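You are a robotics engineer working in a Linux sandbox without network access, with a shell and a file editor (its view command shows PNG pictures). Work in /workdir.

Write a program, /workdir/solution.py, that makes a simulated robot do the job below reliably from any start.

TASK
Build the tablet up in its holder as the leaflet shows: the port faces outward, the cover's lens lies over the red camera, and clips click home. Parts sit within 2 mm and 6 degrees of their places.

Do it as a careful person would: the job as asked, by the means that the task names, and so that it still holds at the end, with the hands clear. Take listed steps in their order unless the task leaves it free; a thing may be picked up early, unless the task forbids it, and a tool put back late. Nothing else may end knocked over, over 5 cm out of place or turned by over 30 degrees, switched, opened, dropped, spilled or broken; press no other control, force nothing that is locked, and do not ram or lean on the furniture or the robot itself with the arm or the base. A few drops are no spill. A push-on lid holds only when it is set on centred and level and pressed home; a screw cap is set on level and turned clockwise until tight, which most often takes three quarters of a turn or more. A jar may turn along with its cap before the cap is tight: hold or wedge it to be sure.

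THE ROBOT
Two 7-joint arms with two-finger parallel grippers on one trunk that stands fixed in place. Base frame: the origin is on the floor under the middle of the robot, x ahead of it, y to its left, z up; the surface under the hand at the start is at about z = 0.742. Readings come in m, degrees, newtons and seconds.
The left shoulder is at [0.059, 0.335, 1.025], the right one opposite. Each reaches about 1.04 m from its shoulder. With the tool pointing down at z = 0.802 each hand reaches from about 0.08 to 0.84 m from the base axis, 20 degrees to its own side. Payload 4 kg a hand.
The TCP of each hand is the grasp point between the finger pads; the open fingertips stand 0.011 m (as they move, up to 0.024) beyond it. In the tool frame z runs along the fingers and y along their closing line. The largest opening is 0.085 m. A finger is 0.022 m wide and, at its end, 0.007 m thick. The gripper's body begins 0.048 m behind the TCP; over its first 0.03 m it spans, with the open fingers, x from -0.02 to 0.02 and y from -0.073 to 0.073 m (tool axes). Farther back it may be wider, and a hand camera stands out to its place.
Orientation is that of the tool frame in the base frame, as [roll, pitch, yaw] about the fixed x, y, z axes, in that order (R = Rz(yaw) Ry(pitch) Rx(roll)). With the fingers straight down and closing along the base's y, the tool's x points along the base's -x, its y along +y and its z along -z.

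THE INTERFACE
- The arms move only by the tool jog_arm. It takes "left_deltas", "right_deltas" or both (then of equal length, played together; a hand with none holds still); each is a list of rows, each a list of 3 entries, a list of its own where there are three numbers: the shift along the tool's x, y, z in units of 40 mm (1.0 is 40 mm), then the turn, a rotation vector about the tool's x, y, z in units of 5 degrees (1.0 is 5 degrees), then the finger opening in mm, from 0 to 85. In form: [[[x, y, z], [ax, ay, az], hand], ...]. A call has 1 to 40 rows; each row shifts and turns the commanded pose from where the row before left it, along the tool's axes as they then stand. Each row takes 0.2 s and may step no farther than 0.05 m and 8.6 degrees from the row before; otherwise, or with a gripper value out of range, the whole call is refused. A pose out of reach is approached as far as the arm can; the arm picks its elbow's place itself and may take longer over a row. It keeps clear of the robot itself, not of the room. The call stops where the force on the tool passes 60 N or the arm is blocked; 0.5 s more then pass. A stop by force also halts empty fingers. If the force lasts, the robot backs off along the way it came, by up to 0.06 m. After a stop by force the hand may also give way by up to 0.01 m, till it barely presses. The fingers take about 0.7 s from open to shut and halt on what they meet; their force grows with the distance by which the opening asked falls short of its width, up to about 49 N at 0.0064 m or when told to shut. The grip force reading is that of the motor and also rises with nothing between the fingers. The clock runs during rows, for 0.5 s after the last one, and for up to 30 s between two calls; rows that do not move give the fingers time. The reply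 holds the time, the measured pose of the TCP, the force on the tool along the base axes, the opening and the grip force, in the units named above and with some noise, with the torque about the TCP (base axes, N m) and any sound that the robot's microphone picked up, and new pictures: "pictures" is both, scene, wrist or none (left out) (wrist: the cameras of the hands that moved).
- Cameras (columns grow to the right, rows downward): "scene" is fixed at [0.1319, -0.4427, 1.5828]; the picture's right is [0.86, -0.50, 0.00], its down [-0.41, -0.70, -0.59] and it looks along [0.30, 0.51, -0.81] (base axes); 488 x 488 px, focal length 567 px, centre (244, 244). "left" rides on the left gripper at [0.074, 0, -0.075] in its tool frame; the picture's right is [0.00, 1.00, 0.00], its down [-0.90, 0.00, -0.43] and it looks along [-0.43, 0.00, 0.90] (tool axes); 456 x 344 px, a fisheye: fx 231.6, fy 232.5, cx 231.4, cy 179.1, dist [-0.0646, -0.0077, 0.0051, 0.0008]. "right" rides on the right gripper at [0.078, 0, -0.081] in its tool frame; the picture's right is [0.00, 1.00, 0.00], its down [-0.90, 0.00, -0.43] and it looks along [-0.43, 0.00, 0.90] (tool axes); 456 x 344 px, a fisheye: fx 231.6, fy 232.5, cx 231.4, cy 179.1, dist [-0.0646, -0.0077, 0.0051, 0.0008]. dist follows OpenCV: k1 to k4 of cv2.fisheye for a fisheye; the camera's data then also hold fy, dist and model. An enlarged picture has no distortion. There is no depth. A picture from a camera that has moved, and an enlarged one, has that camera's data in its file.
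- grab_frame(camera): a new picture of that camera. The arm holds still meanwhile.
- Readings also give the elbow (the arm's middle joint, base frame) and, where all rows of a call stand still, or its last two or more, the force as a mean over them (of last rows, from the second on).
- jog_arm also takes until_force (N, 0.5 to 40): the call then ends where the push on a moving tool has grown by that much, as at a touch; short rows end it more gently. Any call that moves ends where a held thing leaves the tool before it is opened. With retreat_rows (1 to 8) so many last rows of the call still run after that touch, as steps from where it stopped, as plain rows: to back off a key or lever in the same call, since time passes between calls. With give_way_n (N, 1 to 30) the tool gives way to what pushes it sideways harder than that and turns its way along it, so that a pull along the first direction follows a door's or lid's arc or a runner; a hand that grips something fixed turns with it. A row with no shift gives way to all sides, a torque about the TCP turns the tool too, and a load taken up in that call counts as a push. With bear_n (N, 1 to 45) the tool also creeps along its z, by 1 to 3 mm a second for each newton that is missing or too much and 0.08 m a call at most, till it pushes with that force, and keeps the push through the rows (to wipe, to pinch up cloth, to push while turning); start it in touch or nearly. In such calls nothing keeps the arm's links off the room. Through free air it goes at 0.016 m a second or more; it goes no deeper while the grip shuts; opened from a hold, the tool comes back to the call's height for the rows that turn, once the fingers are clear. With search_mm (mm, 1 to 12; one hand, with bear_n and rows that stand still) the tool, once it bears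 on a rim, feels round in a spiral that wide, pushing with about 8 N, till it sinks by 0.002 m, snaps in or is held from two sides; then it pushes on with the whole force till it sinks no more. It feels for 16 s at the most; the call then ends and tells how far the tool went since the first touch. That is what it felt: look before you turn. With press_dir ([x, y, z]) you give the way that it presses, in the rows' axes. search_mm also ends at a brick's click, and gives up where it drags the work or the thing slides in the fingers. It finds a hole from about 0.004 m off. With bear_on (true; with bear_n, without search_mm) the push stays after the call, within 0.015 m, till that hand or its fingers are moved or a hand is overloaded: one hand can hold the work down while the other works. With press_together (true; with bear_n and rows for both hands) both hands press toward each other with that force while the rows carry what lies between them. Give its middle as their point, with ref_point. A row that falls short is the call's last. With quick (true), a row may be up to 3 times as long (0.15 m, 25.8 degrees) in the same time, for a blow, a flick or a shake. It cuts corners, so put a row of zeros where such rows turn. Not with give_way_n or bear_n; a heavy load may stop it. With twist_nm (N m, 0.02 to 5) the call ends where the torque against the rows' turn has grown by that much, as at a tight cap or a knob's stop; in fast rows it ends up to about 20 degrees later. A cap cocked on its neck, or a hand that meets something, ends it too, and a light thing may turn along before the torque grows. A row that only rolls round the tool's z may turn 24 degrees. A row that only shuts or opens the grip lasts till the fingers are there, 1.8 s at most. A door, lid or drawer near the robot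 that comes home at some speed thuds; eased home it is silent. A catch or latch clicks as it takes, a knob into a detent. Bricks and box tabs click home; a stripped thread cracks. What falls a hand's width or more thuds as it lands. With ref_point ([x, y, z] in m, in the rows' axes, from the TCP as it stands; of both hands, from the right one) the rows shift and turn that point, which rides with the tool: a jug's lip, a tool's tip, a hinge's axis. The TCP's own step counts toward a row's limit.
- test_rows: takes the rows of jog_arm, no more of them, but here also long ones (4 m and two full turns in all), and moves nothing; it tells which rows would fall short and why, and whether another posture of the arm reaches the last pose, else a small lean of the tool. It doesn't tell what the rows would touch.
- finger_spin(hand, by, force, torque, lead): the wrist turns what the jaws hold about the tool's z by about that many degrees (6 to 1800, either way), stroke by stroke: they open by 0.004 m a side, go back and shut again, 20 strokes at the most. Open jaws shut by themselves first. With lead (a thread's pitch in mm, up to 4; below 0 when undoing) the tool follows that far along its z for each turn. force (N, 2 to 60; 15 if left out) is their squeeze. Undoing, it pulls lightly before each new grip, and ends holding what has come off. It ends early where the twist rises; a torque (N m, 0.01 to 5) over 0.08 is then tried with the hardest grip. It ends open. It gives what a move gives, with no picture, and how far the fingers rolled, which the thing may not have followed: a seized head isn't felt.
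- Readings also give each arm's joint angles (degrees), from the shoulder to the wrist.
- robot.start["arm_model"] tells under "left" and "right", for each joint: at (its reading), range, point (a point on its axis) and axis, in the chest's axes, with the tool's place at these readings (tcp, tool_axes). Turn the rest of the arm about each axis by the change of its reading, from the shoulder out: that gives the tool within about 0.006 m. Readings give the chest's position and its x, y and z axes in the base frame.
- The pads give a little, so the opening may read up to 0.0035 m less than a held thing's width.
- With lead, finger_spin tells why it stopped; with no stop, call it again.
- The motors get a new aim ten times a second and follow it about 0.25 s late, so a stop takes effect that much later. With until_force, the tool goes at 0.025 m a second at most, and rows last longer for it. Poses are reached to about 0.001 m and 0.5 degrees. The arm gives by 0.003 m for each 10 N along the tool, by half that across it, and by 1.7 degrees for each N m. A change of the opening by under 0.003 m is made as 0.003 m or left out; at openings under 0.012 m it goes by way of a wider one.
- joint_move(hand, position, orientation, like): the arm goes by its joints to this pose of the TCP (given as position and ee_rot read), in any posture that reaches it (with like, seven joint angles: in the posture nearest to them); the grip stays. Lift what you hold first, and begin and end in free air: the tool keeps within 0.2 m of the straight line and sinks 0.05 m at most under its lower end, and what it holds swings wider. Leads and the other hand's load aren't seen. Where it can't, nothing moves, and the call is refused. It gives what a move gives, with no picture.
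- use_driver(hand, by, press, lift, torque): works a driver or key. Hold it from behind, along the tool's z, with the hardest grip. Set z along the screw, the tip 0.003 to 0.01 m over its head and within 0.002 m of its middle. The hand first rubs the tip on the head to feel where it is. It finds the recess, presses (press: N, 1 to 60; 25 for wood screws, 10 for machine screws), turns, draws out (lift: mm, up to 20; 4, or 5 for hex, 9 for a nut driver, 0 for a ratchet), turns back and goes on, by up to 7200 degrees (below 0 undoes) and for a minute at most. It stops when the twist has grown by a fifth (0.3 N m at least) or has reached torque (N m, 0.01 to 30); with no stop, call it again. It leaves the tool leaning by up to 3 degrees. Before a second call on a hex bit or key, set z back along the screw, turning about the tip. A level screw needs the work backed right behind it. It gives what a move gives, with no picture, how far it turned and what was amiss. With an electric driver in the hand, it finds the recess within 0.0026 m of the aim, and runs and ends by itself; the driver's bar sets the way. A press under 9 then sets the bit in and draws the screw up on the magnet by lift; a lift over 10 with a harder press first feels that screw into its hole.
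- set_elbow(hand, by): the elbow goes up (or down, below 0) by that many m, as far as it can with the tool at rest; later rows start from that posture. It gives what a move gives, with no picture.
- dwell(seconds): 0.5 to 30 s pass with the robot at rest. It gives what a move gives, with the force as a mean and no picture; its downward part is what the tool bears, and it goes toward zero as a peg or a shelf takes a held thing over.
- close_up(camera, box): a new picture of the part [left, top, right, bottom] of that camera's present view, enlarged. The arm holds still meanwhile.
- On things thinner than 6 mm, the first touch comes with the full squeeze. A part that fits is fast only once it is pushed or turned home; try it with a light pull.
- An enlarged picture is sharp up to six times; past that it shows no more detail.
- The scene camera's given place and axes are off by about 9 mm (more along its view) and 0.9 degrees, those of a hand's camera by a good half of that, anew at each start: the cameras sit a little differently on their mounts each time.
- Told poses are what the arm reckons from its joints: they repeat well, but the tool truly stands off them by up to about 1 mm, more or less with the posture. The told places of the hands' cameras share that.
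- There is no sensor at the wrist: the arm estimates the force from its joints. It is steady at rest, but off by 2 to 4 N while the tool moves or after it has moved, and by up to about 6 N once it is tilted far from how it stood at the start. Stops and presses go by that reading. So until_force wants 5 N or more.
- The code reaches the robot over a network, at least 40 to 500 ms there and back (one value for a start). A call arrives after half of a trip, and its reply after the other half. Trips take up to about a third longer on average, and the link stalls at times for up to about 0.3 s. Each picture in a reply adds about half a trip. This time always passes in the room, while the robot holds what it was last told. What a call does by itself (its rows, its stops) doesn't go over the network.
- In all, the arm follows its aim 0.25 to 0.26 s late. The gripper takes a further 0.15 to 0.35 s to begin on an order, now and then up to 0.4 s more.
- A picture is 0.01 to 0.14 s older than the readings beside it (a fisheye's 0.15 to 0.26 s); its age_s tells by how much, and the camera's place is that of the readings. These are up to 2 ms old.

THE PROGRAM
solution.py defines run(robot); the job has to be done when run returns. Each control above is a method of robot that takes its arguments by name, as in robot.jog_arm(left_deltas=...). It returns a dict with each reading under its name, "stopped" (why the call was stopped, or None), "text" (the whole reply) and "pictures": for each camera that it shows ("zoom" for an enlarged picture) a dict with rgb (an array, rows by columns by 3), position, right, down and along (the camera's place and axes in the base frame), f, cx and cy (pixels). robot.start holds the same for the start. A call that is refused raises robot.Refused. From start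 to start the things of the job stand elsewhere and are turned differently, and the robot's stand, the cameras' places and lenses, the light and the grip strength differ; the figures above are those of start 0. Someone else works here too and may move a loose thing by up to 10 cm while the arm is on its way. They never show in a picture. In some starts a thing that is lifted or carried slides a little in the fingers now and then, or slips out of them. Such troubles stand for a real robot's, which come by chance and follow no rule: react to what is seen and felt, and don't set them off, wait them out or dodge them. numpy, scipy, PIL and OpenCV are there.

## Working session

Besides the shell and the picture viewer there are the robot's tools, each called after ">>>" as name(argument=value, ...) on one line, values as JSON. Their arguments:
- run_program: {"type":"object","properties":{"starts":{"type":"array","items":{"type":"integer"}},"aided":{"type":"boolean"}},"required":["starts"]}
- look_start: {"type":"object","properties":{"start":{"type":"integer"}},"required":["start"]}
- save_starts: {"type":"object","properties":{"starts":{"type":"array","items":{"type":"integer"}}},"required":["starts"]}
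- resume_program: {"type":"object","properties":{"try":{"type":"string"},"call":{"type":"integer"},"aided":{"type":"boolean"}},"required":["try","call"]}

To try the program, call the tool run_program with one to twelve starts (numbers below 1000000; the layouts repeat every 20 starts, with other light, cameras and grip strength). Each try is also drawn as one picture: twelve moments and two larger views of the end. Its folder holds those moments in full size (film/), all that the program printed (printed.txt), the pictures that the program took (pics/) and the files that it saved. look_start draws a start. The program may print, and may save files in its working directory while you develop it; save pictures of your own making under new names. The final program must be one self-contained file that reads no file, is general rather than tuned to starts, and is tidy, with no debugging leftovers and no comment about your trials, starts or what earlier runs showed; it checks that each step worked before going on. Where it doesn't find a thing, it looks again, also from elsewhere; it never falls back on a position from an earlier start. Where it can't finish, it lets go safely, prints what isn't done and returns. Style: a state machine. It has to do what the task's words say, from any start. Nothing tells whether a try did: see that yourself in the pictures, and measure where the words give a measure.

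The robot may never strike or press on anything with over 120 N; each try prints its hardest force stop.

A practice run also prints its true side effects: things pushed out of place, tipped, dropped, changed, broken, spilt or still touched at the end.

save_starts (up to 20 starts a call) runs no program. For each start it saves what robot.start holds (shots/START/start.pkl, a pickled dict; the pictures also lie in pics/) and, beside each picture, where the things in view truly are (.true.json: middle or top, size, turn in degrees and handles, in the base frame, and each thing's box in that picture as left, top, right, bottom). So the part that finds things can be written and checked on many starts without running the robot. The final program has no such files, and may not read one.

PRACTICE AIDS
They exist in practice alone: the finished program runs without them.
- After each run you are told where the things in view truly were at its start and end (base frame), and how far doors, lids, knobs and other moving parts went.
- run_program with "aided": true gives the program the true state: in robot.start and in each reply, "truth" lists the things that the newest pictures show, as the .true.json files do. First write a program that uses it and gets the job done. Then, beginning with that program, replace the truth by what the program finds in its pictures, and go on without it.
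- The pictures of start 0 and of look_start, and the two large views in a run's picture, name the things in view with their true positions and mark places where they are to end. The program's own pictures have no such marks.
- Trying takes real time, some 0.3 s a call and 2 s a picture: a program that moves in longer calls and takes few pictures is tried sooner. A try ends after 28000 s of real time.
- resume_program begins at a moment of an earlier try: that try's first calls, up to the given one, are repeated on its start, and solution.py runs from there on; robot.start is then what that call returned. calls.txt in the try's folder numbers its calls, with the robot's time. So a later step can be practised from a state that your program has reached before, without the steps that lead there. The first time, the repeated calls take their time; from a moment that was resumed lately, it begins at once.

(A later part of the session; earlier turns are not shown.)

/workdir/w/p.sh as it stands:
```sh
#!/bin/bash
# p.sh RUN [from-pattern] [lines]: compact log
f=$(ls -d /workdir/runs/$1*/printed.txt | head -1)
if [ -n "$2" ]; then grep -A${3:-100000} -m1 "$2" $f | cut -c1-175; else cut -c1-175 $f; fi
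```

```bash
cd /workdir && ls tries 2>/dev/null | tail -20; w/p.sh 020_start3 "" 260
```

```text
SET_UP left speaker [call 0, 0 s, cpu 1]
     #0 fit TABLET q=0.76 [515.96  40.14 753.82] yaw -90.4 tilt 0.5 d [-0.08  0.48  1.02  0.24 -0.47  0.1 ]
     #1 fit TABLET q=0.85 [515.99  40.43 752.93] yaw -90.3 tilt 0.1 d [-0.29  0.03 -0.37 -0.01 -0.1   0.09]
     #2 fit TABLET q=0.82 [515.54  41.16 754.26] yaw -90.3 tilt 0.3 d [-0.31 -0.22  1.   -0.13  0.31  0.  ]
     #3 fit TABLET q=0.86 [516.76  41.38 753.86] yaw -90.0 tilt 0.1 d [ 0.05 -0.21  0.6  -0.1  -0.02  0.02]
     #4 fit TABLET q=0.77 [516.13  42.5  752.66] yaw -90.1 tilt 0.1 d [ 0.03  1.6  -0.89  0.01  0.09  0.09]
     #5 fit TABLET q=0.91 [518.3   39.94 753.22] yaw -90.1 tilt 0.2 d [ 0.35 -0.14  0.57 -0.19 -0.13  0.02]
     #6 fit TABLET q=0.88 [519.9   39.3  753.29] yaw -90.2 tilt 0.0 d [ 0.7  -0.33  0.54  0.    0.03 -0.05]
     #7 fit TABLET q=0.89 [519.54  39.72 752.96] yaw -90.1 tilt 0.4 d [ 0.1  -0.61  0.28 -0.35 -0.22 -0.01]
     feel 777.9 tips 754.0 rel [ 0.36 -0.62 16.26] [0.7, -0.8, 3.3]
     #8 fit TABLET q=0.86 [517.35  45.42 748.5 ] yaw -89.9 tilt 0.4 d [-0.63 -0.67  1.03 -0.39  0.19  0.29]
     #9 fit TABLET q=0.82 [517.52  44.85 753.67] yaw -89.8 tilt 0.4 d [-0.23  0.16  0.43 -0.15  0.33  0.05]
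     #10 fit TABLET q=0.85 [516.6   42.44 752.66] yaw -89.9 tilt 0.1 d [-0.   -0.24  0.66 -0.01 -0.14 -0.02]
     #11 fit TABLET q=0.77 [517.11  43.75 751.82] yaw -90.0 tilt 0.0 d [ 0.02  0.59 -0.77 -0.03  0.02  0.02]
     #12 fit TABLET q=0.89 [523.8   39.57 754.41] yaw -90.0 tilt 0.0 d [0.75 0.09 0.83 0.02 0.03 0.01]
     #13 fit TABLET q=0.88 [520.33  39.51 753.83] yaw -90.0 tilt 0.1 d [ 0.38  0.26  0.46 -0.05 -0.03 -0.03]
     #14 fit TABLET q=0.88 [520.09  39.45 753.78] yaw -90.0 tilt 0.2 d [ 0.33 -0.04  0.37 -0.18 -0.15  0.02]
     feel 777.8 tips 753.9 rel [ 0.46  0.21 14.98] [1.4, 0.2, 3.0]
left [520.02  39.76 753.97] -90.16277706713495 [-1.26  4.55  0.9   0.12  0.15 -0.1 ] [0.83 0.82 0.87]
right [520.13  39.71 753.92] -89.97450990460547 [-4.52  3.78 -4.24 -0.28 -0.31 -0.02] [0.8  0.8  0.84]
CHOOSE left speaker [call 60, 157 s, cpu 32]
     leads [(587.0, 177.0, 742.0, 89), (375.0, -84.0, 742.0, 68), (286.0, -383.0, 742.0, 0), (286.0, -334.0, 742.0, 0), (286.0, -354.0, 742.0, 0)]
FIND left speaker [call 60, 157 s, cpu 37]
     pinpoint 0.85
     #15 fit_freely SPEAKER q=0.96 [586.84 177.38 742.19] yaw 91.2 tilt 0.1 d [-0.01  0.05  0.02  0.09 -0.    0.27]
APPROACH left speaker [call 62, 167 s, cpu 39]
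     #16 fit_freely SPEAKER q=0.99 [586.79 177.34 743.16] yaw 91.3 tilt 0.5 d [-0.04  0.05  0.97  0.42  0.04  0.08]
PICK left speaker [call 64, 172 s, cpu 41]
     grip left hand [586.79 177.34 769.76] yaw 1 rel [ 0.   0.  26.6  0.   0.  90. ] w 22.0 room 2.7 bite 2.8 True cost -0.98 expo 0
     feel 767.6 tips 744.0 rel [ 0.21 -0.04  6.87] [-0.5, 0.9, 4.2]
     fingers 17.0 -> 17.6, 0 N [1.4, -0.1, 2.6]
     fingers 25.5 -> 25.6, 0 N [0.9, 0.2, 0.7]
left speaker, pick: the fingers did not close on it
RECOVER left speaker [call 71, 186 s, cpu 41]
FIND left speaker [call 72, 187 s, cpu 41]
     pinpoint 0.82
     #17 fit_freely SPEAKER q=1.00 [587.33 177.86 742.2 ] yaw 91.0 tilt 0.1 d [-0.21  0.18  0.04  0.03 -0.04  0.03]
APPROACH left speaker [call 74, 192 s, cpu 42]
     #18 fit_freely SPEAKER q=0.62 [587.96 177.8  743.25] yaw 91.0 tilt 0.3 d [-0.07 -0.63  1.04  0.06  0.3   0.03]
PICK left speaker [call 76, 196 s, cpu 44]
     grip left hand [588.05 172.8  768.74] yaw 91 rel [  5.    0.   25.5   0.    0.  180. ] w 36.0 room 2.7 bite 2.8 True cost -0.22 expo 0
     feel 764.1 tips 741.9 rel [0.45 0.1  4.74] [1.1, 0.1, 3.4]
     fingers 31.0 -> 36.0, 32 N [2.1, 0.6, 0.5]
CARRY left speaker [call 83, 211 s, cpu 44]
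SEAT left speaker [call 84, 214 s, cpu 44]
     #19 fit SPEAKER q=0.99 [491.07 121.93 766.11] yaw -90.5 tilt 0.1 d [-0.64  1.1   0.04  0.06 -0.08 -0.26]
     #20 fit built q=0.84 [520.36  40.05 753.95] yaw -90.1 tilt 0.0 d [-0.3   0.34 -0.02 -0.   -0.01  0.04]
     feel 779.6 tips 756.8 rel [ 0.27 -0.24  6.19] [-1.1, -3.0, 2.9]
     fingers 39.5 -> 40.0, 0 N [-0.6, -3.3, 0.0]
CHECK left speaker [call 90, 222 s, cpu 44]
     pinpoint 0.89
     #21 fit_freely SPEAKER q=0.89 [490.53 120.77 753.99] yaw 89.7 tilt 0.0 d [-0.07 -0.05  0.02  0.   -0.04 -1.2 ]
     #22 fit built q=0.80 [519.84  40.04 753.95] yaw -90.2 tilt 0.0 d [-0.29 -0.18 -0.02 -0.   -0.   -0.05]
     offset left speaker [  0.39   0.38   0.05   0.07   0.   179.97]
PRESS left speaker [call 92, 225 s, cpu 45]
     feel 784.6 tips 760.7 rel [-0.05 -0.24  5.76] [-0.2, 0.7, 7.7]
CHOOSE left speaker [call 96, 234 s, cpu 45]
FIND right speaker [call 96, 234 s, cpu 45]
     pinpoint 0.83
     #23 fit_freely SPEAKER q=0.97 [375.05 -83.24 742.17] yaw 70.1 tilt 0.1 d [-0.11  0.16  0.01  0.13 -0.01 -0.38]
APPROACH right speaker [call 98, 239 s, cpu 47]
     #24 fit_freely SPEAKER q=0.98 [375.03 -83.25 741.98] yaw 70.1 tilt 0.3 d [-0.01  0.01 -0.2   0.14  0.01  0.04]
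PICK right speaker [call 100, 244 s, cpu 48]
     grip left hand [375.03 -83.25 768.57] yaw -20 rel [ 0.   0.  26.6  0.   0.  90. ] w 22.0 room 2.7 bite 2.8 True cost -0.89 expo 0
     feel 765.5 tips 742.0 rel [-0.33  0.15  5.95] [0.8, 0.0, 3.1]
     fingers 17.0 -> 22.0, 29 N [0.2, 0.5, 1.7]
CARRY right speaker [call 106, 256 s, cpu 48]
SEAT right speaker [call 107, 259 s, cpu 48]
     #25 fit SPEAKER q=0.98 [490.28 -41.58 766.09] yaw -90.7 tilt 0.2 d [ 0.69  0.11  0.08 -0.07 -0.06 -0.58]
     #26 fit built q=0.74 [520.09  39.52 753.93] yaw -90.1 tilt 0.0 d [ 0.24  0.07 -0.04 -0.01  0.01  0.05]
     feel 780.7 tips 756.8 rel [ 0.27 -0.08  6.19] [1.5, -0.4, 2.7]
     fingers 25.5 -> 25.9, 0 N [2.1, -0.9, 0.2]
CHECK right speaker [call 113, 268 s, cpu 49]
     pinpoint 0.89
     #27 fit_freely SPEAKER q=0.94 [489.87 -41.43 753.98] yaw 89.8 tilt 0.0 d [-0.04  0.17  0.02 -0.03  0.   -1.1 ]
     #28 fit built q=0.84 [520.1   39.31 753.93] yaw -90.1 tilt 0.0 d [ 0.45  0.08 -0.04  0.    0.01  0.04]
     offset right speaker [ -0.2   -0.06   0.08  -0.02  -0.03 179.97]
PRESS right speaker [call 115, 270 s, cpu 49]
     feel 784.6 tips 760.7 rel [ 0.11 -0.34  5.76] [1.8, 0.3, 2.9]
CHOOSE right speaker [call 119, 280 s, cpu 49]
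     leads [(351.0, 1.0, 742.0, 60)]
FIND large camera [call 119, 280 s, cpu 51]
     pinpoint 0.77
     #29 fit_freely LARGE_CAMERA q=0.98 [350.42   0.15 742.18] yaw 57.2 tilt 0.0 d [ 0.02  0.19  0.01 -0.03 -0.01  0.18]
APPROACH large camera [call 121, 285 s, cpu 53]
     #30 fit_freely LARGE_CAMERA q=0.98 [350.36   0.12 742.57] yaw 57.2 tilt 0.2 d [-0.06  0.03  0.4   0.09  0.18 -0.07]
PICK large camera [call 123, 290 s, cpu 56]
     grip left hand [350.36   0.12 768.79] yaw -33 rel [ 0.    0.   26.22  0.    0.   90.  ] w 15.0 room 2.1 bite 2.8 True cost -1.17 expo 0
     feel 766.1 tips 742.2 rel [ 0.54 -0.22  5.57] [0.9, 0.0, 2.9]
     fingers 10.0 -> 14.8, 28 N [0.5, -0.1, 0.7]
CARRY large camera [call 129, 303 s, cpu 56]
SEAT large camera [call 130, 306 s, cpu 56]
     #31 fit LARGE_CAMERA q=0.91 [563.07 117.71 766.37] yaw -91.3 tilt 0.2 d [ 0.44  0.29 -0.07 -0.29 -0.02 -1.05]
     #32 fit built q=0.81 [519.96  39.71 753.96] yaw -90.1 tilt 0.0 d [ 0.05 -0.06 -0.01 -0.   -0.    0.1 ]
     feel 780.5 tips 756.4 rel [ 0.35 -0.17  6.52] [-0.1, -0.5, 3.7]
     fingers 18.5 -> 18.7, 0 N [0.8, -1.1, 1.5]
CHECK large camera [call 136, 315 s, cpu 56]
     pinpoint 0.84
     #33 fit_freely LARGE_CAMERA q=0.90 [561.77 117.54 754.01] yaw 0.7 tilt 0.1 d [ 0.   -0.1   0.04 -0.06  0.08  0.75]
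     #34 fit built q=0.84 [519.51  39.68 753.95] yaw -90.2 tilt 0.0 d [ 0.08 -0.51 -0.02 -0.   -0.01  0.  ]
     offset large camera [ 0.02  0.04  0.07 -0.1   0.02 90.91]
PRESS large camera [call 138, 317 s, cpu 56]
     feel 785.8 tips 761.9 rel [ 0.06 -0.44  5.96] [0.4, 1.2, 2.3]
CHOOSE large camera [call 142, 326 s, cpu 56]
     leads [(291.0, 171.0, 742.0, 9), (391.0, -199.0, 742.0, 52), (479.0, -259.0, 742.0, 87), (657.0, -236.0, 742.0, 0), (749.0, -111.0, 742.0, 0)]
FIND antenna [call 142, 326 s, cpu 60]
     pinpoint 0.78
     #35 fit_freely ANTENNA q=1.00 [292.41 171.84 742.12] yaw 10.9 tilt 0.1 d [ 0.01 -0.07 -0.05 -0.04 -0.06 -0.67]
APPROACH antenna [call 144, 335 s, cpu 61]
     #36 fit_freely ANTENNA q=0.97 [292.51 171.85 742.42] yaw 11.0 tilt 0.3 d [ 0.11 -0.    0.3  -0.21 -0.    0.03]
PICK antenna [call 146, 339 s, cpu 62]
     grip left hand [292.51 171.85 769.26] yaw 101 rel [ 0.    0.   26.85  0.    0.   90.  ] w 12.0 room 2.7 bite 1.8 True cost -0.60 expo 0
     feel 766.2 tips 742.2 rel [ 0.29 -0.65  5.72] [0.7, 1.2, 2.7]
     fingers 7.0 -> 12.1, 29 N [0.9, 0.8, -1.1]
CARRY antenna [call 152, 351 s, cpu 62]
SEAT antenna [call 153, 356 s, cpu 62]
     #37 fit ANTENNA q=0.96 [530.47 122.21 764.92] yaw -90.8 tilt 0.3 d [ 0.74  0.45 -0.08  0.01 -0.16 -1.  ]
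     #38 fit built q=0.84 [519.44  39.81 753.9 ] yaw -90.4 tilt 0.0 d [-0.05 -0.58 -0.07 -0.02 -0.02 -0.22]
     feel 780.6 tips 756.5 rel [ 0.19 -0.2   6.18] [1.3, 2.7, 2.3]
     fingers 15.5 -> 14.8, 0 N [1.5, 2.1, -0.2]
CHECK antenna [call 159, 364 s, cpu 63]
     pinpoint 0.88
     #39 fit_freely ANTENNA q=1.00 [530.11 123.21 753.93] yaw 90.6 tilt 0.1 d [ 0.02 -0.11 -0.04  0.14 -0.04  0.19]
     #40 fit built q=0.87 [519.9   39.99 753.96] yaw -90.2 tilt 0.0 d [-0.23 -0.12 -0.    0.    0.   -0.04]
     offset antenna [  -0.26   -0.08   -0.04   -0.05   -0.22 -179.22]
PRESS antenna [call 161, 366 s, cpu 63]
     feel 783.5 tips 759.6 rel [ 0.24 -0.33  5.66] [1.0, -1.2, 2.0]
CHOOSE antenna [call 165, 375 s, cpu 63]
     leads [(451.0, -92.0, 742.0, 30), (350.0, -1.0, 742.0, 60), (453.0, -300.0, 742.0, 60), (453.0, -390.0, 742.0, 30), (597.0, -300.0, 742.0, 45)]
FIND small camera [call 165, 375 s, cpu 64]
     pinpoint 0.75
     #41 fit_freely SMALL_CAMERA q=1.00 [451.44 -92.1  742.15] yaw 37.9 tilt 0.1 d [ 0.13 -0.04 -0.02  0.01 -0.14  0.8 ]
APPROACH small camera [call 167, 381 s, cpu 66]
     #42 fit_freely SMALL_CAMERA q=0.93 [451.5  -92.13 741.85] yaw 38.2 tilt 0.2 d [ 0.03 -0.06 -0.3   0.   -0.03  0.29]
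PICK small camera [call 169, 385 s, cpu 69]
     grip left hand [451.5  -92.13 768.7 ] yaw 38 rel [  0.     0.    26.85   0.     0.   180.  ] w 11.0 room 2.7 bite 1.2 True cost 0.43 expo 0
     feel 766.2 tips 742.1 rel [-0.2  -0.07  6.26] [-0.8, 1.2, 3.0]
     fingers 6.0 -> 10.8, 30 N [0.4, 0.1, -0.1]
CARRY small camera [call 175, 398 s, cpu 69]
SEAT small camera [call 176, 401 s, cpu 69]
     #43 fit SMALL_CAMERA q=0.77 [565.35 -25.02 765.12] yaw -90.8 tilt 0.4 d [-0.37  0.68 -0.03  0.49 -0.27 -0.41]
     #44 fit built q=0.49 [520.53  40.32 753.91] yaw -90.0 tilt 0.0 d [-0.56  0.51 -0.05 -0.    0.02  0.17]
     feel 780.8 tips 756.7 rel [0.18 0.09 5.99] [0.1, 0.8, 2.5]
     fingers 14.5 -> 14.8, 0 N [0.5, -0.1, 0.1]
CHECK small camera [call 182, 410 s, cpu 69]
     pinpoint 0.80
     #45 fit_freely SMALL_CAMERA q=0.67 [565.5  -24.66 753.97] yaw -0.1 tilt 0.2 d [ 0.19 -0.04  0.01  0.03 -0.2  -0.07]
     #46 fit built q=0.74 [520.33  40.19 753.95] yaw -90.1 tilt 0.0 d [-0.43  0.3  -0.02 -0.    0.01  0.09]
     offset small camera [ 0.29  0.26  0.03  0.18 -0.15 90.01]
PRESS small camera [call 184, 412 s, cpu 69]
     feel 784.7 tips 760.8 rel [-0.14  0.17  5.86] [0.5, -0.2, 3.4]
CHOOSE small camera [call 188, 421 s, cpu 70]
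     leads [(419.0, 59.0, 742.0, 125), (286.0, 173.0, 742.0, 0), (494.0, -98.0, 742.0, 104)]
FIND port board [call 188, 421 s, cpu 77]
     pinpoint 0.54
     #47 fit_freely PORT q=0.85 [419.58  60.34 742.14] yaw 127.7 tilt 0.1 d [ 0.17 -0.06 -0.03 -0.01 -0.05 -0.15]
APPROACH port board [call 190, 434 s, cpu 78]
     #48 fit_freely PORT q=0.71 [419.56  60.32 741.5 ] yaw 127.7 tilt 0.5 d [-0.01  0.03 -0.64  0.37 -0.32 -0.07]
     #49 fit_freely PORT q=0.79 [419.71  60.28 742.32] yaw 128.3 tilt 2.9 d [-0.12 -0.1   0.82 -1.6  -2.42  0.63]
     #50 fit_freely PORT q=0.80 [419.52  60.39 741.88] yaw 127.7 tilt 1.4 d [ 0.2   0.08 -0.44  0.08  1.44 -0.65]
PICK port board [call 196, 452 s, cpu 80]
     grip left hand [425.59  64.94 769.09] yaw -142 rel [ 0.   -7.5  26.76  0.    0.   90.  ] w 17.5 room 2.1 bite 1.5 True cost 0.67 expo 0
     feel 766.0 tips 742.1 rel [0.51 0.66 5.19] [-0.2, -0.1, 2.8]
     fingers 12.5 -> 17.3, 30 N [-0.1, 0.5, 0.4]
CARRY port board [call 202, 464 s, cpu 80]
SEAT port board [call 203, 471 s, cpu 80]
     #51 fit PORT q=0.80 [553.69 -44.93 766.05] yaw -90.0 tilt 1.2 d [ 0.15  0.51  0.08  0.9  -0.31 -0.16]
     #52 fit built q=0.82 [520.4   39.81 753.96] yaw -90.2 tilt 0.0 d [-0.05  0.38 -0.01  0.    0.   -0.05]
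     feel 780.3 tips 756.2 rel [ 0.21 -0.3   5.8 ] [0.0, -0.3, 3.0]
     fingers 21.0 -> 21.2, 0 N [0.8, -1.0, 1.0]
CHECK port board [call 209, 481 s, cpu 80]
     pinpoint 0.62
     #53 fit_freely PORT q=0.44 [551.44 -45.61 753.96] yaw -89.9 tilt 0.0 d [ 0.06 -1.6  -0.01 -0.01 -0.02  0.92]
port board, check: it is not seen in its place
RECOVER port board [call 211, 483 s, cpu 81]
FIND port board [call 211, 483 s, cpu 81]
     pinpoint 0.63
     #54 fit_freely PORT q=0.51 [551.09 -45.75 753.97] yaw -90.2 tilt 0.1 d [ 0.17 -1.69 -0.02 -0.02 -0.1   0.62]
     leads [(553.0, -46.0, 754.0, -88), (567.0, -46.0, 754.0, 0), (495.0, -96.0, 742.0, 104)]
     pinpoint 0.62
     #55 fit_freely PORT q=0.49 [551.5  -45.81 753.98] yaw -89.9 tilt 0.1 d [ 0.22 -1.49 -0.01 -0.02 -0.06  0.89]
     pinpoint 0.64
     #56 fit_freely PORT q=0.59 [552.4  -45.   753.96] yaw -90.2 tilt 0.2 d [-0.13 -0.62 -0.    0.02  0.18  0.66]
APPROACH port board [call 219, 498 s, cpu 85]
     #57 fit_freely PORT q=0.61 [552.94 -45.08 754.34] yaw -90.1 tilt 0.4 d [ 0.08  0.54  0.38 -0.18  0.17  0.07]
     #58 fit_freely PORT q=0.32 [552.77 -45.38 754.26] yaw -90.2 tilt 0.1 d [ 0.3  -0.17 -0.08  0.05 -0.04 -0.14]
port board, approach: it is no longer where it was seen
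RECOVER port board [call 223, 508 s, cpu 87]
FIND port board [call 224, 510 s, cpu 87]
     pinpoint 0.61
     #59 fit_freely PORT q=0.70 [552.68 -44.9  753.97] yaw -89.8 tilt 0.2 d [ 0.09 -0.5   0.01  0.05  0.18  0.99]
APPROACH port board [call 226, 515 s, cpu 89]
     #60 fit_freely PORT q=0.71 [552.58 -44.78 753.33] yaw -89.8 tilt 2.8 d [-0.12 -0.1  -0.64 -2.14  1.67  0.07]
PICK port board [call 228, 519 s, cpu 90]
     grip left hand [552.58 -44.78 780.61] yaw 90 rel [  0.     0.    27.28   0.     0.   180.  ] w 23.0 room 0.4 bite 0.8 True cost 2.73 expo 0
     feel 778.7 tips 755.2 rel [ 0.42 -0.22  4.84] [2.2, 2.0, 4.4]
     fingers 18.0 -> 22.0, 23 N [1.4, -1.0, 4.7]
CARRY port board [call 234, 531 s, cpu 90]
SEAT port board [call 235, 532 s, cpu 90]
     #61 fit PORT q=0.83 [553.03 -44.25 765.9 ] yaw -90.1 tilt 0.2 d [-1.4   0.24 -0.02  0.09 -0.17  0.09]
     #62 fit built q=0.67 [520.16  40.27 754.  ] yaw -90.2 tilt 0.0 d [-0.51  0.14  0.04 -0.01 -0.   -0.  ]
     feel 782.8 tips 758.9 rel [ 0.46 -0.48  6.26] [1.2, 1.4, 2.7]
     fingers 26.5 -> 25.9, 0 N [1.0, 0.5, -0.2]
CHECK port board [call 241, 542 s, cpu 91]
     pinpoint 0.59
     #63 fit_freely PORT q=0.93 [553.28 -46.09 753.99] yaw -89.3 tilt 0.1 d [ 0.04  0.49  0.02  0.08 -0.07 -0.94]
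     #64 fit built q=0.76 [520.28  40.29 753.97] yaw -90.3 tilt 0.0 d [-0.53  0.26  0.   -0.   -0.   -0.12]
< truncated lines 208-336 >
...19  39.62 755.86] yaw 90.4 tilt 0.1 d [-0.1  -0.16 -0.06 -0.04 -0.12 -0.51]
     #95 fit built q=0.76 [521.44  40.24 753.97] yaw -89.9 tilt 0.0 d [-0.53  1.32  0.04  0.01 -0.    0.06]
     offset shield can [   0.68    0.74   -0.11   -0.19    0.05 -179.71]
PRESS shield can [call 373, 829 s, cpu 146]
     feel 786.0 tips 762.1 rel [0.37 0.08 7.6 ] [-0.8, -4.9, 2.8]
     bear 15 z 785.6 [-4.5, -7.9, 15.5]
   [378] heard: snap snap
     bear 30 z 784.2 [-7.8, -9.9, 29.2]
CHOOSE shield can [call 380, 842 s, cpu 147]
     leads [(594.0, -128.0, 742.0, 162), (686.0, -232.0, 742.0, -94), (412.0, -305.0, 742.0, 179), (380.0, -305.0, 742.0, -175), (301.0, -289.0, 742.0, 179)]
FIND left battery [call 380, 842 s, cpu 153]
     pinpoint 0.76
     #96 fit_freely BATTERY q=0.97 [ 593.   -127.14  741.81] yaw 162.1 tilt 1.1 d [-0.27  0.21  2.68 -1.02 -0.34  0.42]
APPROACH left battery [call 382, 852 s, cpu 157]
     #97 fit_freely BATTERY q=0.80 [ 593.12 -127.21  742.34] yaw 162.1 tilt 0.9 d [-0.13  0.02  0.53  0.16  0.41 -0.05]
PICK left battery [call 384, 859 s, cpu 157]
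     grip right hand [ 587.4  -144.91  765.56] yaw -108 rel [ 0.   18.6  23.23  0.    0.   90.  ] w 48.0 room 2.1 bite 2.4 True cost 0.36 expo 0
     feel 762.0 tips 742.0 rel [0.6  0.01 5.55] [-0.8, -0.3, 4.8]
     fingers 43.0 -> 48.1, 29 N [-1.1, -0.7, -0.2]
CARRY left battery [call 390, 871 s, cpu 157]
SEAT left battery [call 391, 875 s, cpu 157]
     #98 fit BATTERY q=0.99 [502.85  72.86 765.39] yaw -90.1 tilt 0.4 d [ 0.33  0.14  0.15 -0.08 -0.33  0.16]
     #99 fit built q=0.47 [520.75  40.16 753.97] yaw -90.1 tilt 0.0 d [-0.46  0.63  0.05 -0.01 -0.   -0.11]
     feel 777.7 tips 756.6 rel [0.66 0.27 6.44] [1.2, -1.9, 2.9]
     fingers 51.5 -> 52.0, 0 N [1.5, -1.8, 1.0]
CHECK left battery [call 397, 884 s, cpu 158]
     pinpoint 0.76
     #100 fit_freely BATTERY q=0.87 [503.4   73.24 753.95] yaw -90.2 tilt 0.9 d [-0.16  0.25  3.03 -0.87  0.31  0.31]
     #101 fit built q=0.64 [520.91  40.35 753.98] yaw -90.0 tilt 0.0 d [-0.64  0.79  0.06 -0.01 -0.   -0.07]
     offset left battery [ 0.12  0.46 -0.03 -0.86  0.32 -0.11]
PRESS left battery [call 399, 887 s, cpu 161]
     feel 783.6 tips 759.7 rel [-0.01  0.3   5.8 ] [-0.7, -2.6, 2.1]
CHOOSE left battery [call 403, 899 s, cpu 161]
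FIND right battery [call 403, 899 s, cpu 161]
     pinpoint 0.18
     #102 fit_freely BATTERY q=0.97 [ 689.01 -230.43  740.37] yaw -96.0 tilt 1.4 d [ 0.33  0.14  1.24  1.36  0.4  -0.65]
     leads [(688.0, -231.0, 742.0, -94), (695.0, -200.0, 742.0, 173)]
     pinpoint 0.19
     #103 fit_freely BATTERY q=0.96 [ 688.92 -230.6   740.48] yaw -96.1 tilt 1.3 d [ 0.02 -0.33  1.36  1.2   0.41  0.41]
     pinpoint 0.24
     #104 fit_freely BATTERY q=0.77 [ 689.02 -230.85  739.31] yaw -96.2 tilt 0.2 d [-0.14 -0.05  0.19 -0.08  0.21  0.22]
     pinpoint 0.15
     #105 fit_freely BATTERY q=0.32 [ 383.9 -305.7  758.3] yaw -179.8 tilt 10.7 d [  0.13   0.11   7.18 -10.59  -1.76  -0.45]
SURVEY right battery [call 413, 927 s, cpu 177]
     leads [(688.0, -231.0, 742.0, -94), (484.0, 135.0, 754.0, 0), (556.0, -41.0, 754.0, 87), (414.0, -291.0, 742.0, 179), (414.0, -300.0, 742.0, 173)]
FIND right battery [call 438, 977 s, cpu 188]
     pinpoint 0.69
     #106 fit_freely BATTERY q=0.99 [ 688.76 -230.7   739.43] yaw -96.3 tilt 0.1 d [ 0.15 -0.19  0.27 -0.01 -0.06  0.16]
APPROACH right battery [call 441, 994 s, cpu 191]
     #107 fit_freely BATTERY q=0.99 [ 688.87 -230.73  739.45] yaw -96.3 tilt 0.1 d [ 0.02  0.11  0.02 -0.01  0.   -0.01]
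PICK right battery [call 443, 1000 s, cpu 192]
     grip right hand [ 670.38 -228.68  762.68] yaw -6 rel [  0.   -18.6   23.23   0.     0.    90.  ] w 48.0 room 2.1 bite 2.4 True cost 1.05 expo 16
     feel 760.3 tips 740.2 rel [0.02 0.38 6.73] [-0.1, -3.5, 2.0]
     fingers 43.0 -> 48.1, 32 N [-0.2, -1.3, -2.8]
CARRY right battery [call 450, 1013 s, cpu 192]
SEAT right battery [call 451, 1016 s, cpu 192]
     #108 fit BATTERY q=0.89 [502.21   6.99 764.14] yaw -89.9 tilt 0.1 d [ 0.06  0.57 -0.71  0.18 -0.01  0.05]
     #109 fit built q=0.53 [521.29  40.22 753.88] yaw -90.0 tilt 0.0 d [-0.52  1.17 -0.05 -0.02  0.01 -0.02]
     feel 777.5 tips 756.4 rel [ 0.   -0.16  6.43] [2.3, -5.4, 1.3]
     fingers 51.5 -> 52.0, 0 N [2.4, -3.4, -1.8]
CHECK right battery [call 457, 1025 s, cpu 192]
     pinpoint 0.75
     #110 fit_freely BATTERY q=0.86 [502.76   7.09 754.29] yaw -89.9 tilt 1.7 d [ 0.07  0.41  3.36 -0.5   1.63  0.52]
     #111 fit built q=0.65 [521.04  40.18 754.  ] yaw -90.0 tilt 0.0 d [-0.47  0.91  0.08 -0.01 -0.   -0.07]
     offset right battery [ 0.1  -0.25  0.28 -0.48  1.64  0.1 ]
PRESS right battery [call 459, 1027 s, cpu 196]
     feel 783.8 tips 759.9 rel [0.06 0.1  6.  ] [0.7, -2.3, 0.8]
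CHOOSE right battery [call 463, 1040 s, cpu 196]
     leads [(301.0, -14.0, 742.0, 43), (337.0, -241.0, 742.0, 14), (689.0, 176.0, 742.0, 72), (724.0, 234.0, 742.0, 72), (727.0, -65.0, 742.0, 172)]
FIND left bridge [call 463, 1040 s, cpu 199]
     pinpoint 0.79
     #112 fit_freely BRIDGE q=1.00 [301.79 -13.94 742.13] yaw 41.6 tilt 0.1 d [-0.02  0.15  0.   -0.05 -0.01  0.8 ]
APPROACH left bridge [call 465, 1046 s, cpu 200]
     #113 fit_freely BRIDGE q=0.73 [301.98 -13.71 742.86] yaw 41.5 tilt 0.1 d [ 0.3   0.04  0.74 -0.04  0.1  -0.08]
PICK left bridge [call 467, 1050 s, cpu 202]
     grip right hand [303.64 -15.58 767.4 ] yaw -48 rel [-0.    2.5  24.53  0.    0.   90.  ] w 14.0 room 0.4 bite 2.1 True cost 0.51 expo 0
     feel 766.1 tips 742.1 rel [0.16 0.08 5.24] [-0.6, -2.4, 2.6]
     fingers 9.0 -> 14.0, 31 N [-0.9, -2.0, -0.2]
CARRY left bridge [call 473, 1062 s, cpu 202]
SEAT left bridge [call 474, 1065 s, cpu 202]
     #114 fit BRIDGE q=0.83 [542.15  72.28 767.84] yaw -89.9 tilt 0.7 d [0.34 0.36 0.06 0.72 0.   0.12]
     #115 fit built q=0.75 [520.9   40.05 753.89] yaw -90.0 tilt 0.0 d [-0.35  0.77 -0.03 -0.01 -0.   -0.01]
     feel 782.1 tips 758.0 rel [0.23 0.12 7.7 ] [-0.3, -3.9, 4.0]
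     fingers 17.5 -> 18.0, 0 N [-0.1, -0.9, -0.3]
CHECK left bridge [call 480, 1074 s, cpu 202]
     pinpoint 0.74
     #116 fit_freely BRIDGE q=1.00 [541.69  73.16 756.35] yaw 90.2 tilt 0.0 d [-0.01  0.17  0.02  0.01 -0.   -0.93]
     #117 fit built q=0.78 [520.61  40.   753.92] yaw -90.0 tilt 0.0 d [-0.29  0.49 -0.    0.    0.   -0.05]
     offset left bridge [  -0.17   -0.44    0.02   -0.     -0.01 -179.76]
PRESS left bridge [call 482, 1076 s, cpu 202]
     feel 786.0 tips 762.1 rel [-0.11  0.58  7.5 ] [-0.5, -0.5, 2.5]
   [486] heard: snap snap
     bear 15 z 784.6 [-3.6, -4.3, 15.2]
CHOOSE left bridge [call 488, 1088 s, cpu 202]
FIND right bridge [call 488, 1088 s, cpu 202]
     pinpoint 0.71
     #118 fit_freely BRIDGE q=1.00 [ 336.76 -239.97  742.16] yaw 15.8 tilt 0.0 d [ 0.02  0.02  0.03  0.02  0.   -0.89]
APPROACH right bridge [call 491, 1098 s, cpu 204]
     #119 fit_freely BRIDGE q=1.00 [ 336.8  -239.98  742.38] yaw 15.8 tilt 0.2 d [ 0.04 -0.02  0.22  0.18  0.03  0.06]
     #120 fit_freely BRIDGE q=1.00 [ 336.76 -240.04  743.09] yaw 15.8 tilt 0.2 d [-0.05 -0.05  0.71  0.15 -0.03 -0.02]
PICK right bridge [call 495, 1110 s, cpu 206]
     grip right hand [ 336.08 -237.63  767.62] yaw -74 rel [  0.     2.5   24.53  -0.    -0.   -90.  ] w 14.0 room 0.4 bite 2.1 True cost 0.53 expo 0
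     feel 766.2 tips 742.2 rel [ 0.92 -0.07  5.11] [-1.0, -1.8, 2.7]
     fingers 9.0 -> 14.0, 33 N [0.7, 0.3, -0.6]
CARRY right bridge [call 501, 1122 s, cpu 206]
SEAT right bridge [call 502, 1127 s, cpu 206]
     #121 fit BRIDGE q=0.95 [541.12   7.34 768.09] yaw -89.8 tilt 0.6 d [-0.59 -0.71  0.08 -0.82  0.03  0.1 ]
     #122 fit built q=0.59 [521.04  40.78 753.98] yaw -90.1 tilt 0.0 d [-1.07  0.92  0.05 -0.01 -0.03 -0.16]
   [505] heard: snap snap
     feel 780.7 tips 756.6 rel [-0.98  0.34  6.15] [-4.4, -1.5, 0.4]
     fingers 17.5 -> 18.0, 0 N [0.8, -3.3, -2.0]
CHECK right bridge [call 508, 1136 s, cpu 206]
     pinpoint 0.64
     #123 fit_freely BRIDGE q=0.85 [541.93   7.48 756.32] yaw 89.8 tilt 0.1 d [ 0.04 -0.08 -0.01  0.06 -0.    1.13]
     #124 fit built q=0.58 [519.6   40.3  753.93] yaw -89.9 tilt 0.0 d [-0.59 -0.53  0.   -0.   -0.    0.1 ]
     offset right bridge [ -0.13   0.76  -0.01   0.     0.09 179.66]
PRESS right bridge [call 510, 1138 s, cpu 207]
     feel 784.8 tips 760.9 rel [0.26 0.28 6.3 ] [-0.6, -3.0, 2.4]
CHOOSE right bridge [call 514, 1147 s, cpu 207]
INSPECT right bridge [call 514, 1147 s, cpu 207]
     #125 fit built q=0.59 [520.7   40.36 754.01] yaw -90.1 tilt 0.0 d [-0.6   0.68  0.04 -0.01  0.    0.03]
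     #126 fit built q=0.64 [520.67  40.22 754.01] yaw -90.2 tilt 0.0 d [-0.47  0.65  0.04 -0.02  0.   -0.02]
     #127 fit built q=0.66 [520.9   40.38 754.  ] yaw -90.2 tilt 0.0 d [-0.63  0.87  0.03 -0.01  0.01 -0.06]
     #128 fit SPEAKER q=0.85 [490.9  121.78 754.04] yaw -90.0 tilt 0.6 d [-0.36  0.02  0.03 -0.48  0.38  0.16]
     offset left speaker [-0.36  0.02  0.03 -0.48  0.38  0.16]
     #129 fit SPEAKER q=0.97 [490.87 -40.59 754.01] yaw -90.2 tilt 0.5 d [ 0.09  0.29  0.03 -0.49 -0.03  0.01]
     offset right speaker [ 0.09  0.29  0.03 -0.49 -0.03  0.01]
     #130 fit LARGE_CAMERA q=0.80 [562.88 118.26 753.97] yaw -89.7 tilt 1.1 d [-0.    0.01 -0.04 -0.74  0.81  0.41]
     offset large camera [-0.    0.01 -0.04 -0.74  0.81  0.41]
     #131 fit ANTENNA q=0.88 [530.77 123.66 753.96] yaw -89.8 tilt 0.8 d [-0.33 -0.12 -0.05 -0.01  0.82  0.38]
     offset antenna [-0.33 -0.12 -0.05 -0.01  0.82  0.38]
     #132 fit SMALL_CAMERA q=0.73 [565.47 -24.27 753.96] yaw -90.0 tilt 1.8 d [-0.02 -0.17 -0.02 -1.24  1.32  0.27]
     offset small camera [-0.02 -0.17 -0.02 -1.24  1.32  0.27]
     #133 fit PORT q=0.59 [553.96 -44.56 753.96] yaw -89.9 tilt 0.5 d [-0.19  0.4  -0.02 -0.47  0.04  0.37]
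     offset port board [-0.19  0.4  -0.02 -0.47  0.04  0.37]
     #134 fit MOTOR q=0.99 [525.99 -40.16 753.98] yaw -88.1 tilt 1.7 d [-0.48  0.41 -0.    1.23  1.11  2.1 ]
     offset vibration motor [-0.48  0.41 -0.    1.23  1.11  2.1 ]
     #135 fit BOARD q=0.86 [560.29  40.48 754.05] yaw -90.3 tilt 2.9 d [-0.39  0.62  0.05  2.86 -0.36 -0.09]
     offset main board [-0.39  0.62  0.05  2.86 -0.36 -0.09]
     #136 fit MODEM q=0.87 [565.99   9.19 755.98] yaw -90.5 tilt 2.0 d [-0.11  0.92 -0.01 -1.6  -1.09 -0.36]
     offset modem [-0.11  0.92 -0.01 -1.6  -1.09 -0.36]
     #137 fit READER q=0.77 [566.34  71.66 756.01] yaw -90.3 tilt 0.7 d [-0.58  1.07  0.02  0.45  0.61 -0.15]
     offset card reader [-0.58  1.07  0.02  0.45  0.61 -0.15]
     #138 fit SHIELD q=0.76 [563.61  40.7  755.93] yaw -91.4 tilt 1.9 d [-0.62  0.94 -0.06 -0.28 -1.89 -1.25]
     offset shield can [-0.62  0.94 -0.06 -0.28 -1.89 -1.25]
     #139 fit BATTERY q=0.94 [503.16  73.24 754.01] yaw -90.1 tilt 1.2 d [ 0.04  0.39 -0.01 -1.16 -0.36  0.04]
     offset left battery [ 0.04  0.39 -0.01 -1.16 -0.36  0.04]
     #140 fit BATTERY q=0.83 [502.28   7.13 754.03] yaw -90.2 tilt 1.0 d [ 0.15 -0.29  0.02 -0.89 -0.41 -0.03]
     offset right battery [ 0.15 -0.29  0.02 -0.89 -0.41 -0.03]
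     #141 fit BRIDGE q=0.69 [542.36  73.51 756.39] yaw -90.1 tilt 0.7 d [-0.35  0.08 -0.02  0.54  0.53  0.06]
     offset left bridge [-0.35  0.08 -0.02  0.54  0.53  0.06]
     #142 fit BRIDGE q=0.85 [542.27   7.2  756.41] yaw -90.8 tilt 1.1 d [-0.04  0.2   0.01  1.12 -0.1  -0.61]
     offset right bridge [-0.04  0.2   0.01  1.12 -0.1  -0.61]
CHOOSE cover [call 523, 1165 s, cpu 209]
     leads [(444.0, 228.0, 742.0, 3), (370.0, 224.0, 742.0, 3)]
FIND cover [call 523, 1165 s, cpu 228]
     pinpoint 0.82
     #143 fit_freely COVER q=0.99 [444.03 228.59 740.89] yaw 3.4 tilt 0.3 d [-0.14  0.59  1.73  0.15  0.26  0.34]
APPROACH cover [call 525, 1190 s, cpu 238]
     #144 fit_freely COVER q=0.65 [444.71 228.71 741.24] yaw 3.3 tilt 0.3 d [ 0.68  0.07  0.35  0.13 -0.42 -0.04]
PICK cover [call 527, 1203 s, cpu 240]
     grip left hand [444.71 228.71 776.27] yaw 3 rel [ 0.    0.   35.03  0.    0.    0.  ] w 28.0 room 11.5 bite 9.0 True cost -0.67 expo 0
     feel None tips 753.5 rel [ 0.59 -0.61  0.23] [-0.6, 1.5, -0.9]
     fingers 23.0 -> 28.1, 29 N [0.1, 0.6, 1.8]
CARRY cover [call 533, 1215 s, cpu 240]
SEAT cover [call 534, 1224 s, cpu 240]
     #145 fit COVER q=0.93 [520.27  39.51 769.11] yaw -90.7 tilt 0.4 d [-0.02 -0.75  0.08 -0.37  0.02 -0.35]
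     #146 fit built q=1.00 [520.    39.95 753.91] yaw -90.2 tilt 0.0 d [-0.2  -0.02 -0.06 -0.   -0.03 -0.04]
     feel 792.1 tips 768.6 rel [ 0.71 -0.5   6.91] [-0.3, 1.4, 3.4]
     fingers 31.5 -> 31.1, 0 N [0.2, 1.1, 0.5]
CHECK cover [call 540, 1233 s, cpu 240]
     pinpoint 0.78
     #147 fit_freely COVER q=0.93 [520.82  39.74 757.67] yaw -90.2 tilt 0.1 d [ 0.02 -0.53  0.71  0.04  0.09 -0.27]
     #148 fit built q=0.93 [520.04  39.98 754.65] yaw -90.3 tilt 0.0 d [-0.22  0.02  0.69  0.01 -0.01 -0.1 ]
     offset cover [0.24 0.79 0.02 0.03 0.1  0.02]
PRESS cover [call 542, 1236 s, cpu 251]
     feel 803.7 tips 779.8 rel [ 0.28 -0.06  6.86] [1.8, 0.4, 3.6]
     bear 15 z 803.5 [-1.6, 2.4, 14.4]
   [547] heard: snap snap
     bear 30 z 802.4 [-6.8, 5.8, 29.0]
CHOOSE cover [call 549, 1260 s, cpu 251]
     leads [(514.0, 342.0, 742.0, 4), (399.0, -268.0, 742.0, 0), (551.0, -268.0, 742.0, 0), (388.0, -268.0, 742.0, 0), (562.0, -268.0, 742.0, 0)]
FIND pen [call 549, 1260 s, cpu 256]
     pinpoint 0.64
     #149 fit_freely PEN q=0.49 [513.78 341.65 740.25] yaw 1.8 tilt 3.5 d [ 0.67 -0.17 -1.91 -0.48  3.5  -0.86]
APPROACH pen [call 552, 1271 s, cpu 258]
     #150 fit_freely PEN q=0.46 [513.59 341.6  740.44] yaw 1.8 tilt 2.7 d [-0.2  -0.05  0.17 -1.73 -1.95  0.05]
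PICK pen [call 554, 1276 s, cpu 259]
     grip left hand [513.71 341.78 763.34] yaw -178 rel [ -0.49  -0.71  22.89  -2.43  -3.51 179.92] w 7.6 room 0.4 bite 4.2 True cost -1.08 expo 0
     feel 766.1 tips 742.0 rel [0.49 0.02 9.14] [1.3, -0.5, 4.5]
     fingers 2.6 -> 7.9, 43 N [2.6, -0.2, 0.5]
CARRY pen [call 560, 1288 s, cpu 259]
SEAT pen [call 561, 1292 s, cpu 259]
     #151 fit PEN q=0.61 [479.13  40.45 778.27] yaw -90.4 tilt 1.4 d [-0.72  0.44 -0.15  0.13 -1.16 -0.26]
     pinpoint 0.54
     #152 fit_freely PEN q=0.69 [478.99  38.52 782.04] yaw -90.4 tilt 4.2 d [ 1.24 -0.37  3.62 -0.34 -4.01 -0.24]
     #153 fit built q=0.57 [520.62  40.38 753.7 ] yaw -90.0 tilt 0.0 d [-0.62  0.6  -0.27 -0.01  0.01  0.21]
     feel 792.9 tips 768.8 rel [ 0.67 -0.47  7.09] [-0.2, 1.8, 2.9]
     fingers 13.0 -> 12.8, 0 N [-0.1, 1.0, 0.5]
CHECK pen [call 567, 1301 s, cpu 260]
     pinpoint 0.67
     #154 fit_freely PEN q=0.50 [478.04  40.36 767.45] yaw 90.1 tilt 4.8 d [ 0.7  -0.01 -1.71  0.54  4.75  0.13]
     #155 fit built q=0.50 [520.48  39.91 753.76] yaw -90.0 tilt 0.0 d [-0.15  0.46 -0.21 -0.03 -0.04  0.15]
     offset pen [  -0.43   -0.45    1.47    7.4    -0.8  -179.78]
PRESS pen [call 569, 1304 s, cpu 262]
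   [571] heard: snap snap
     feel 797.3 tips 773.4 rel [ 0.38 -0.18  5.66] [0.2, 0.1, 3.3]
CHOOSE pen [call 573, 1314 s, cpu 262]
FINISH pen [call 573, 1314 s, cpu 262]
The tablet is built.
```

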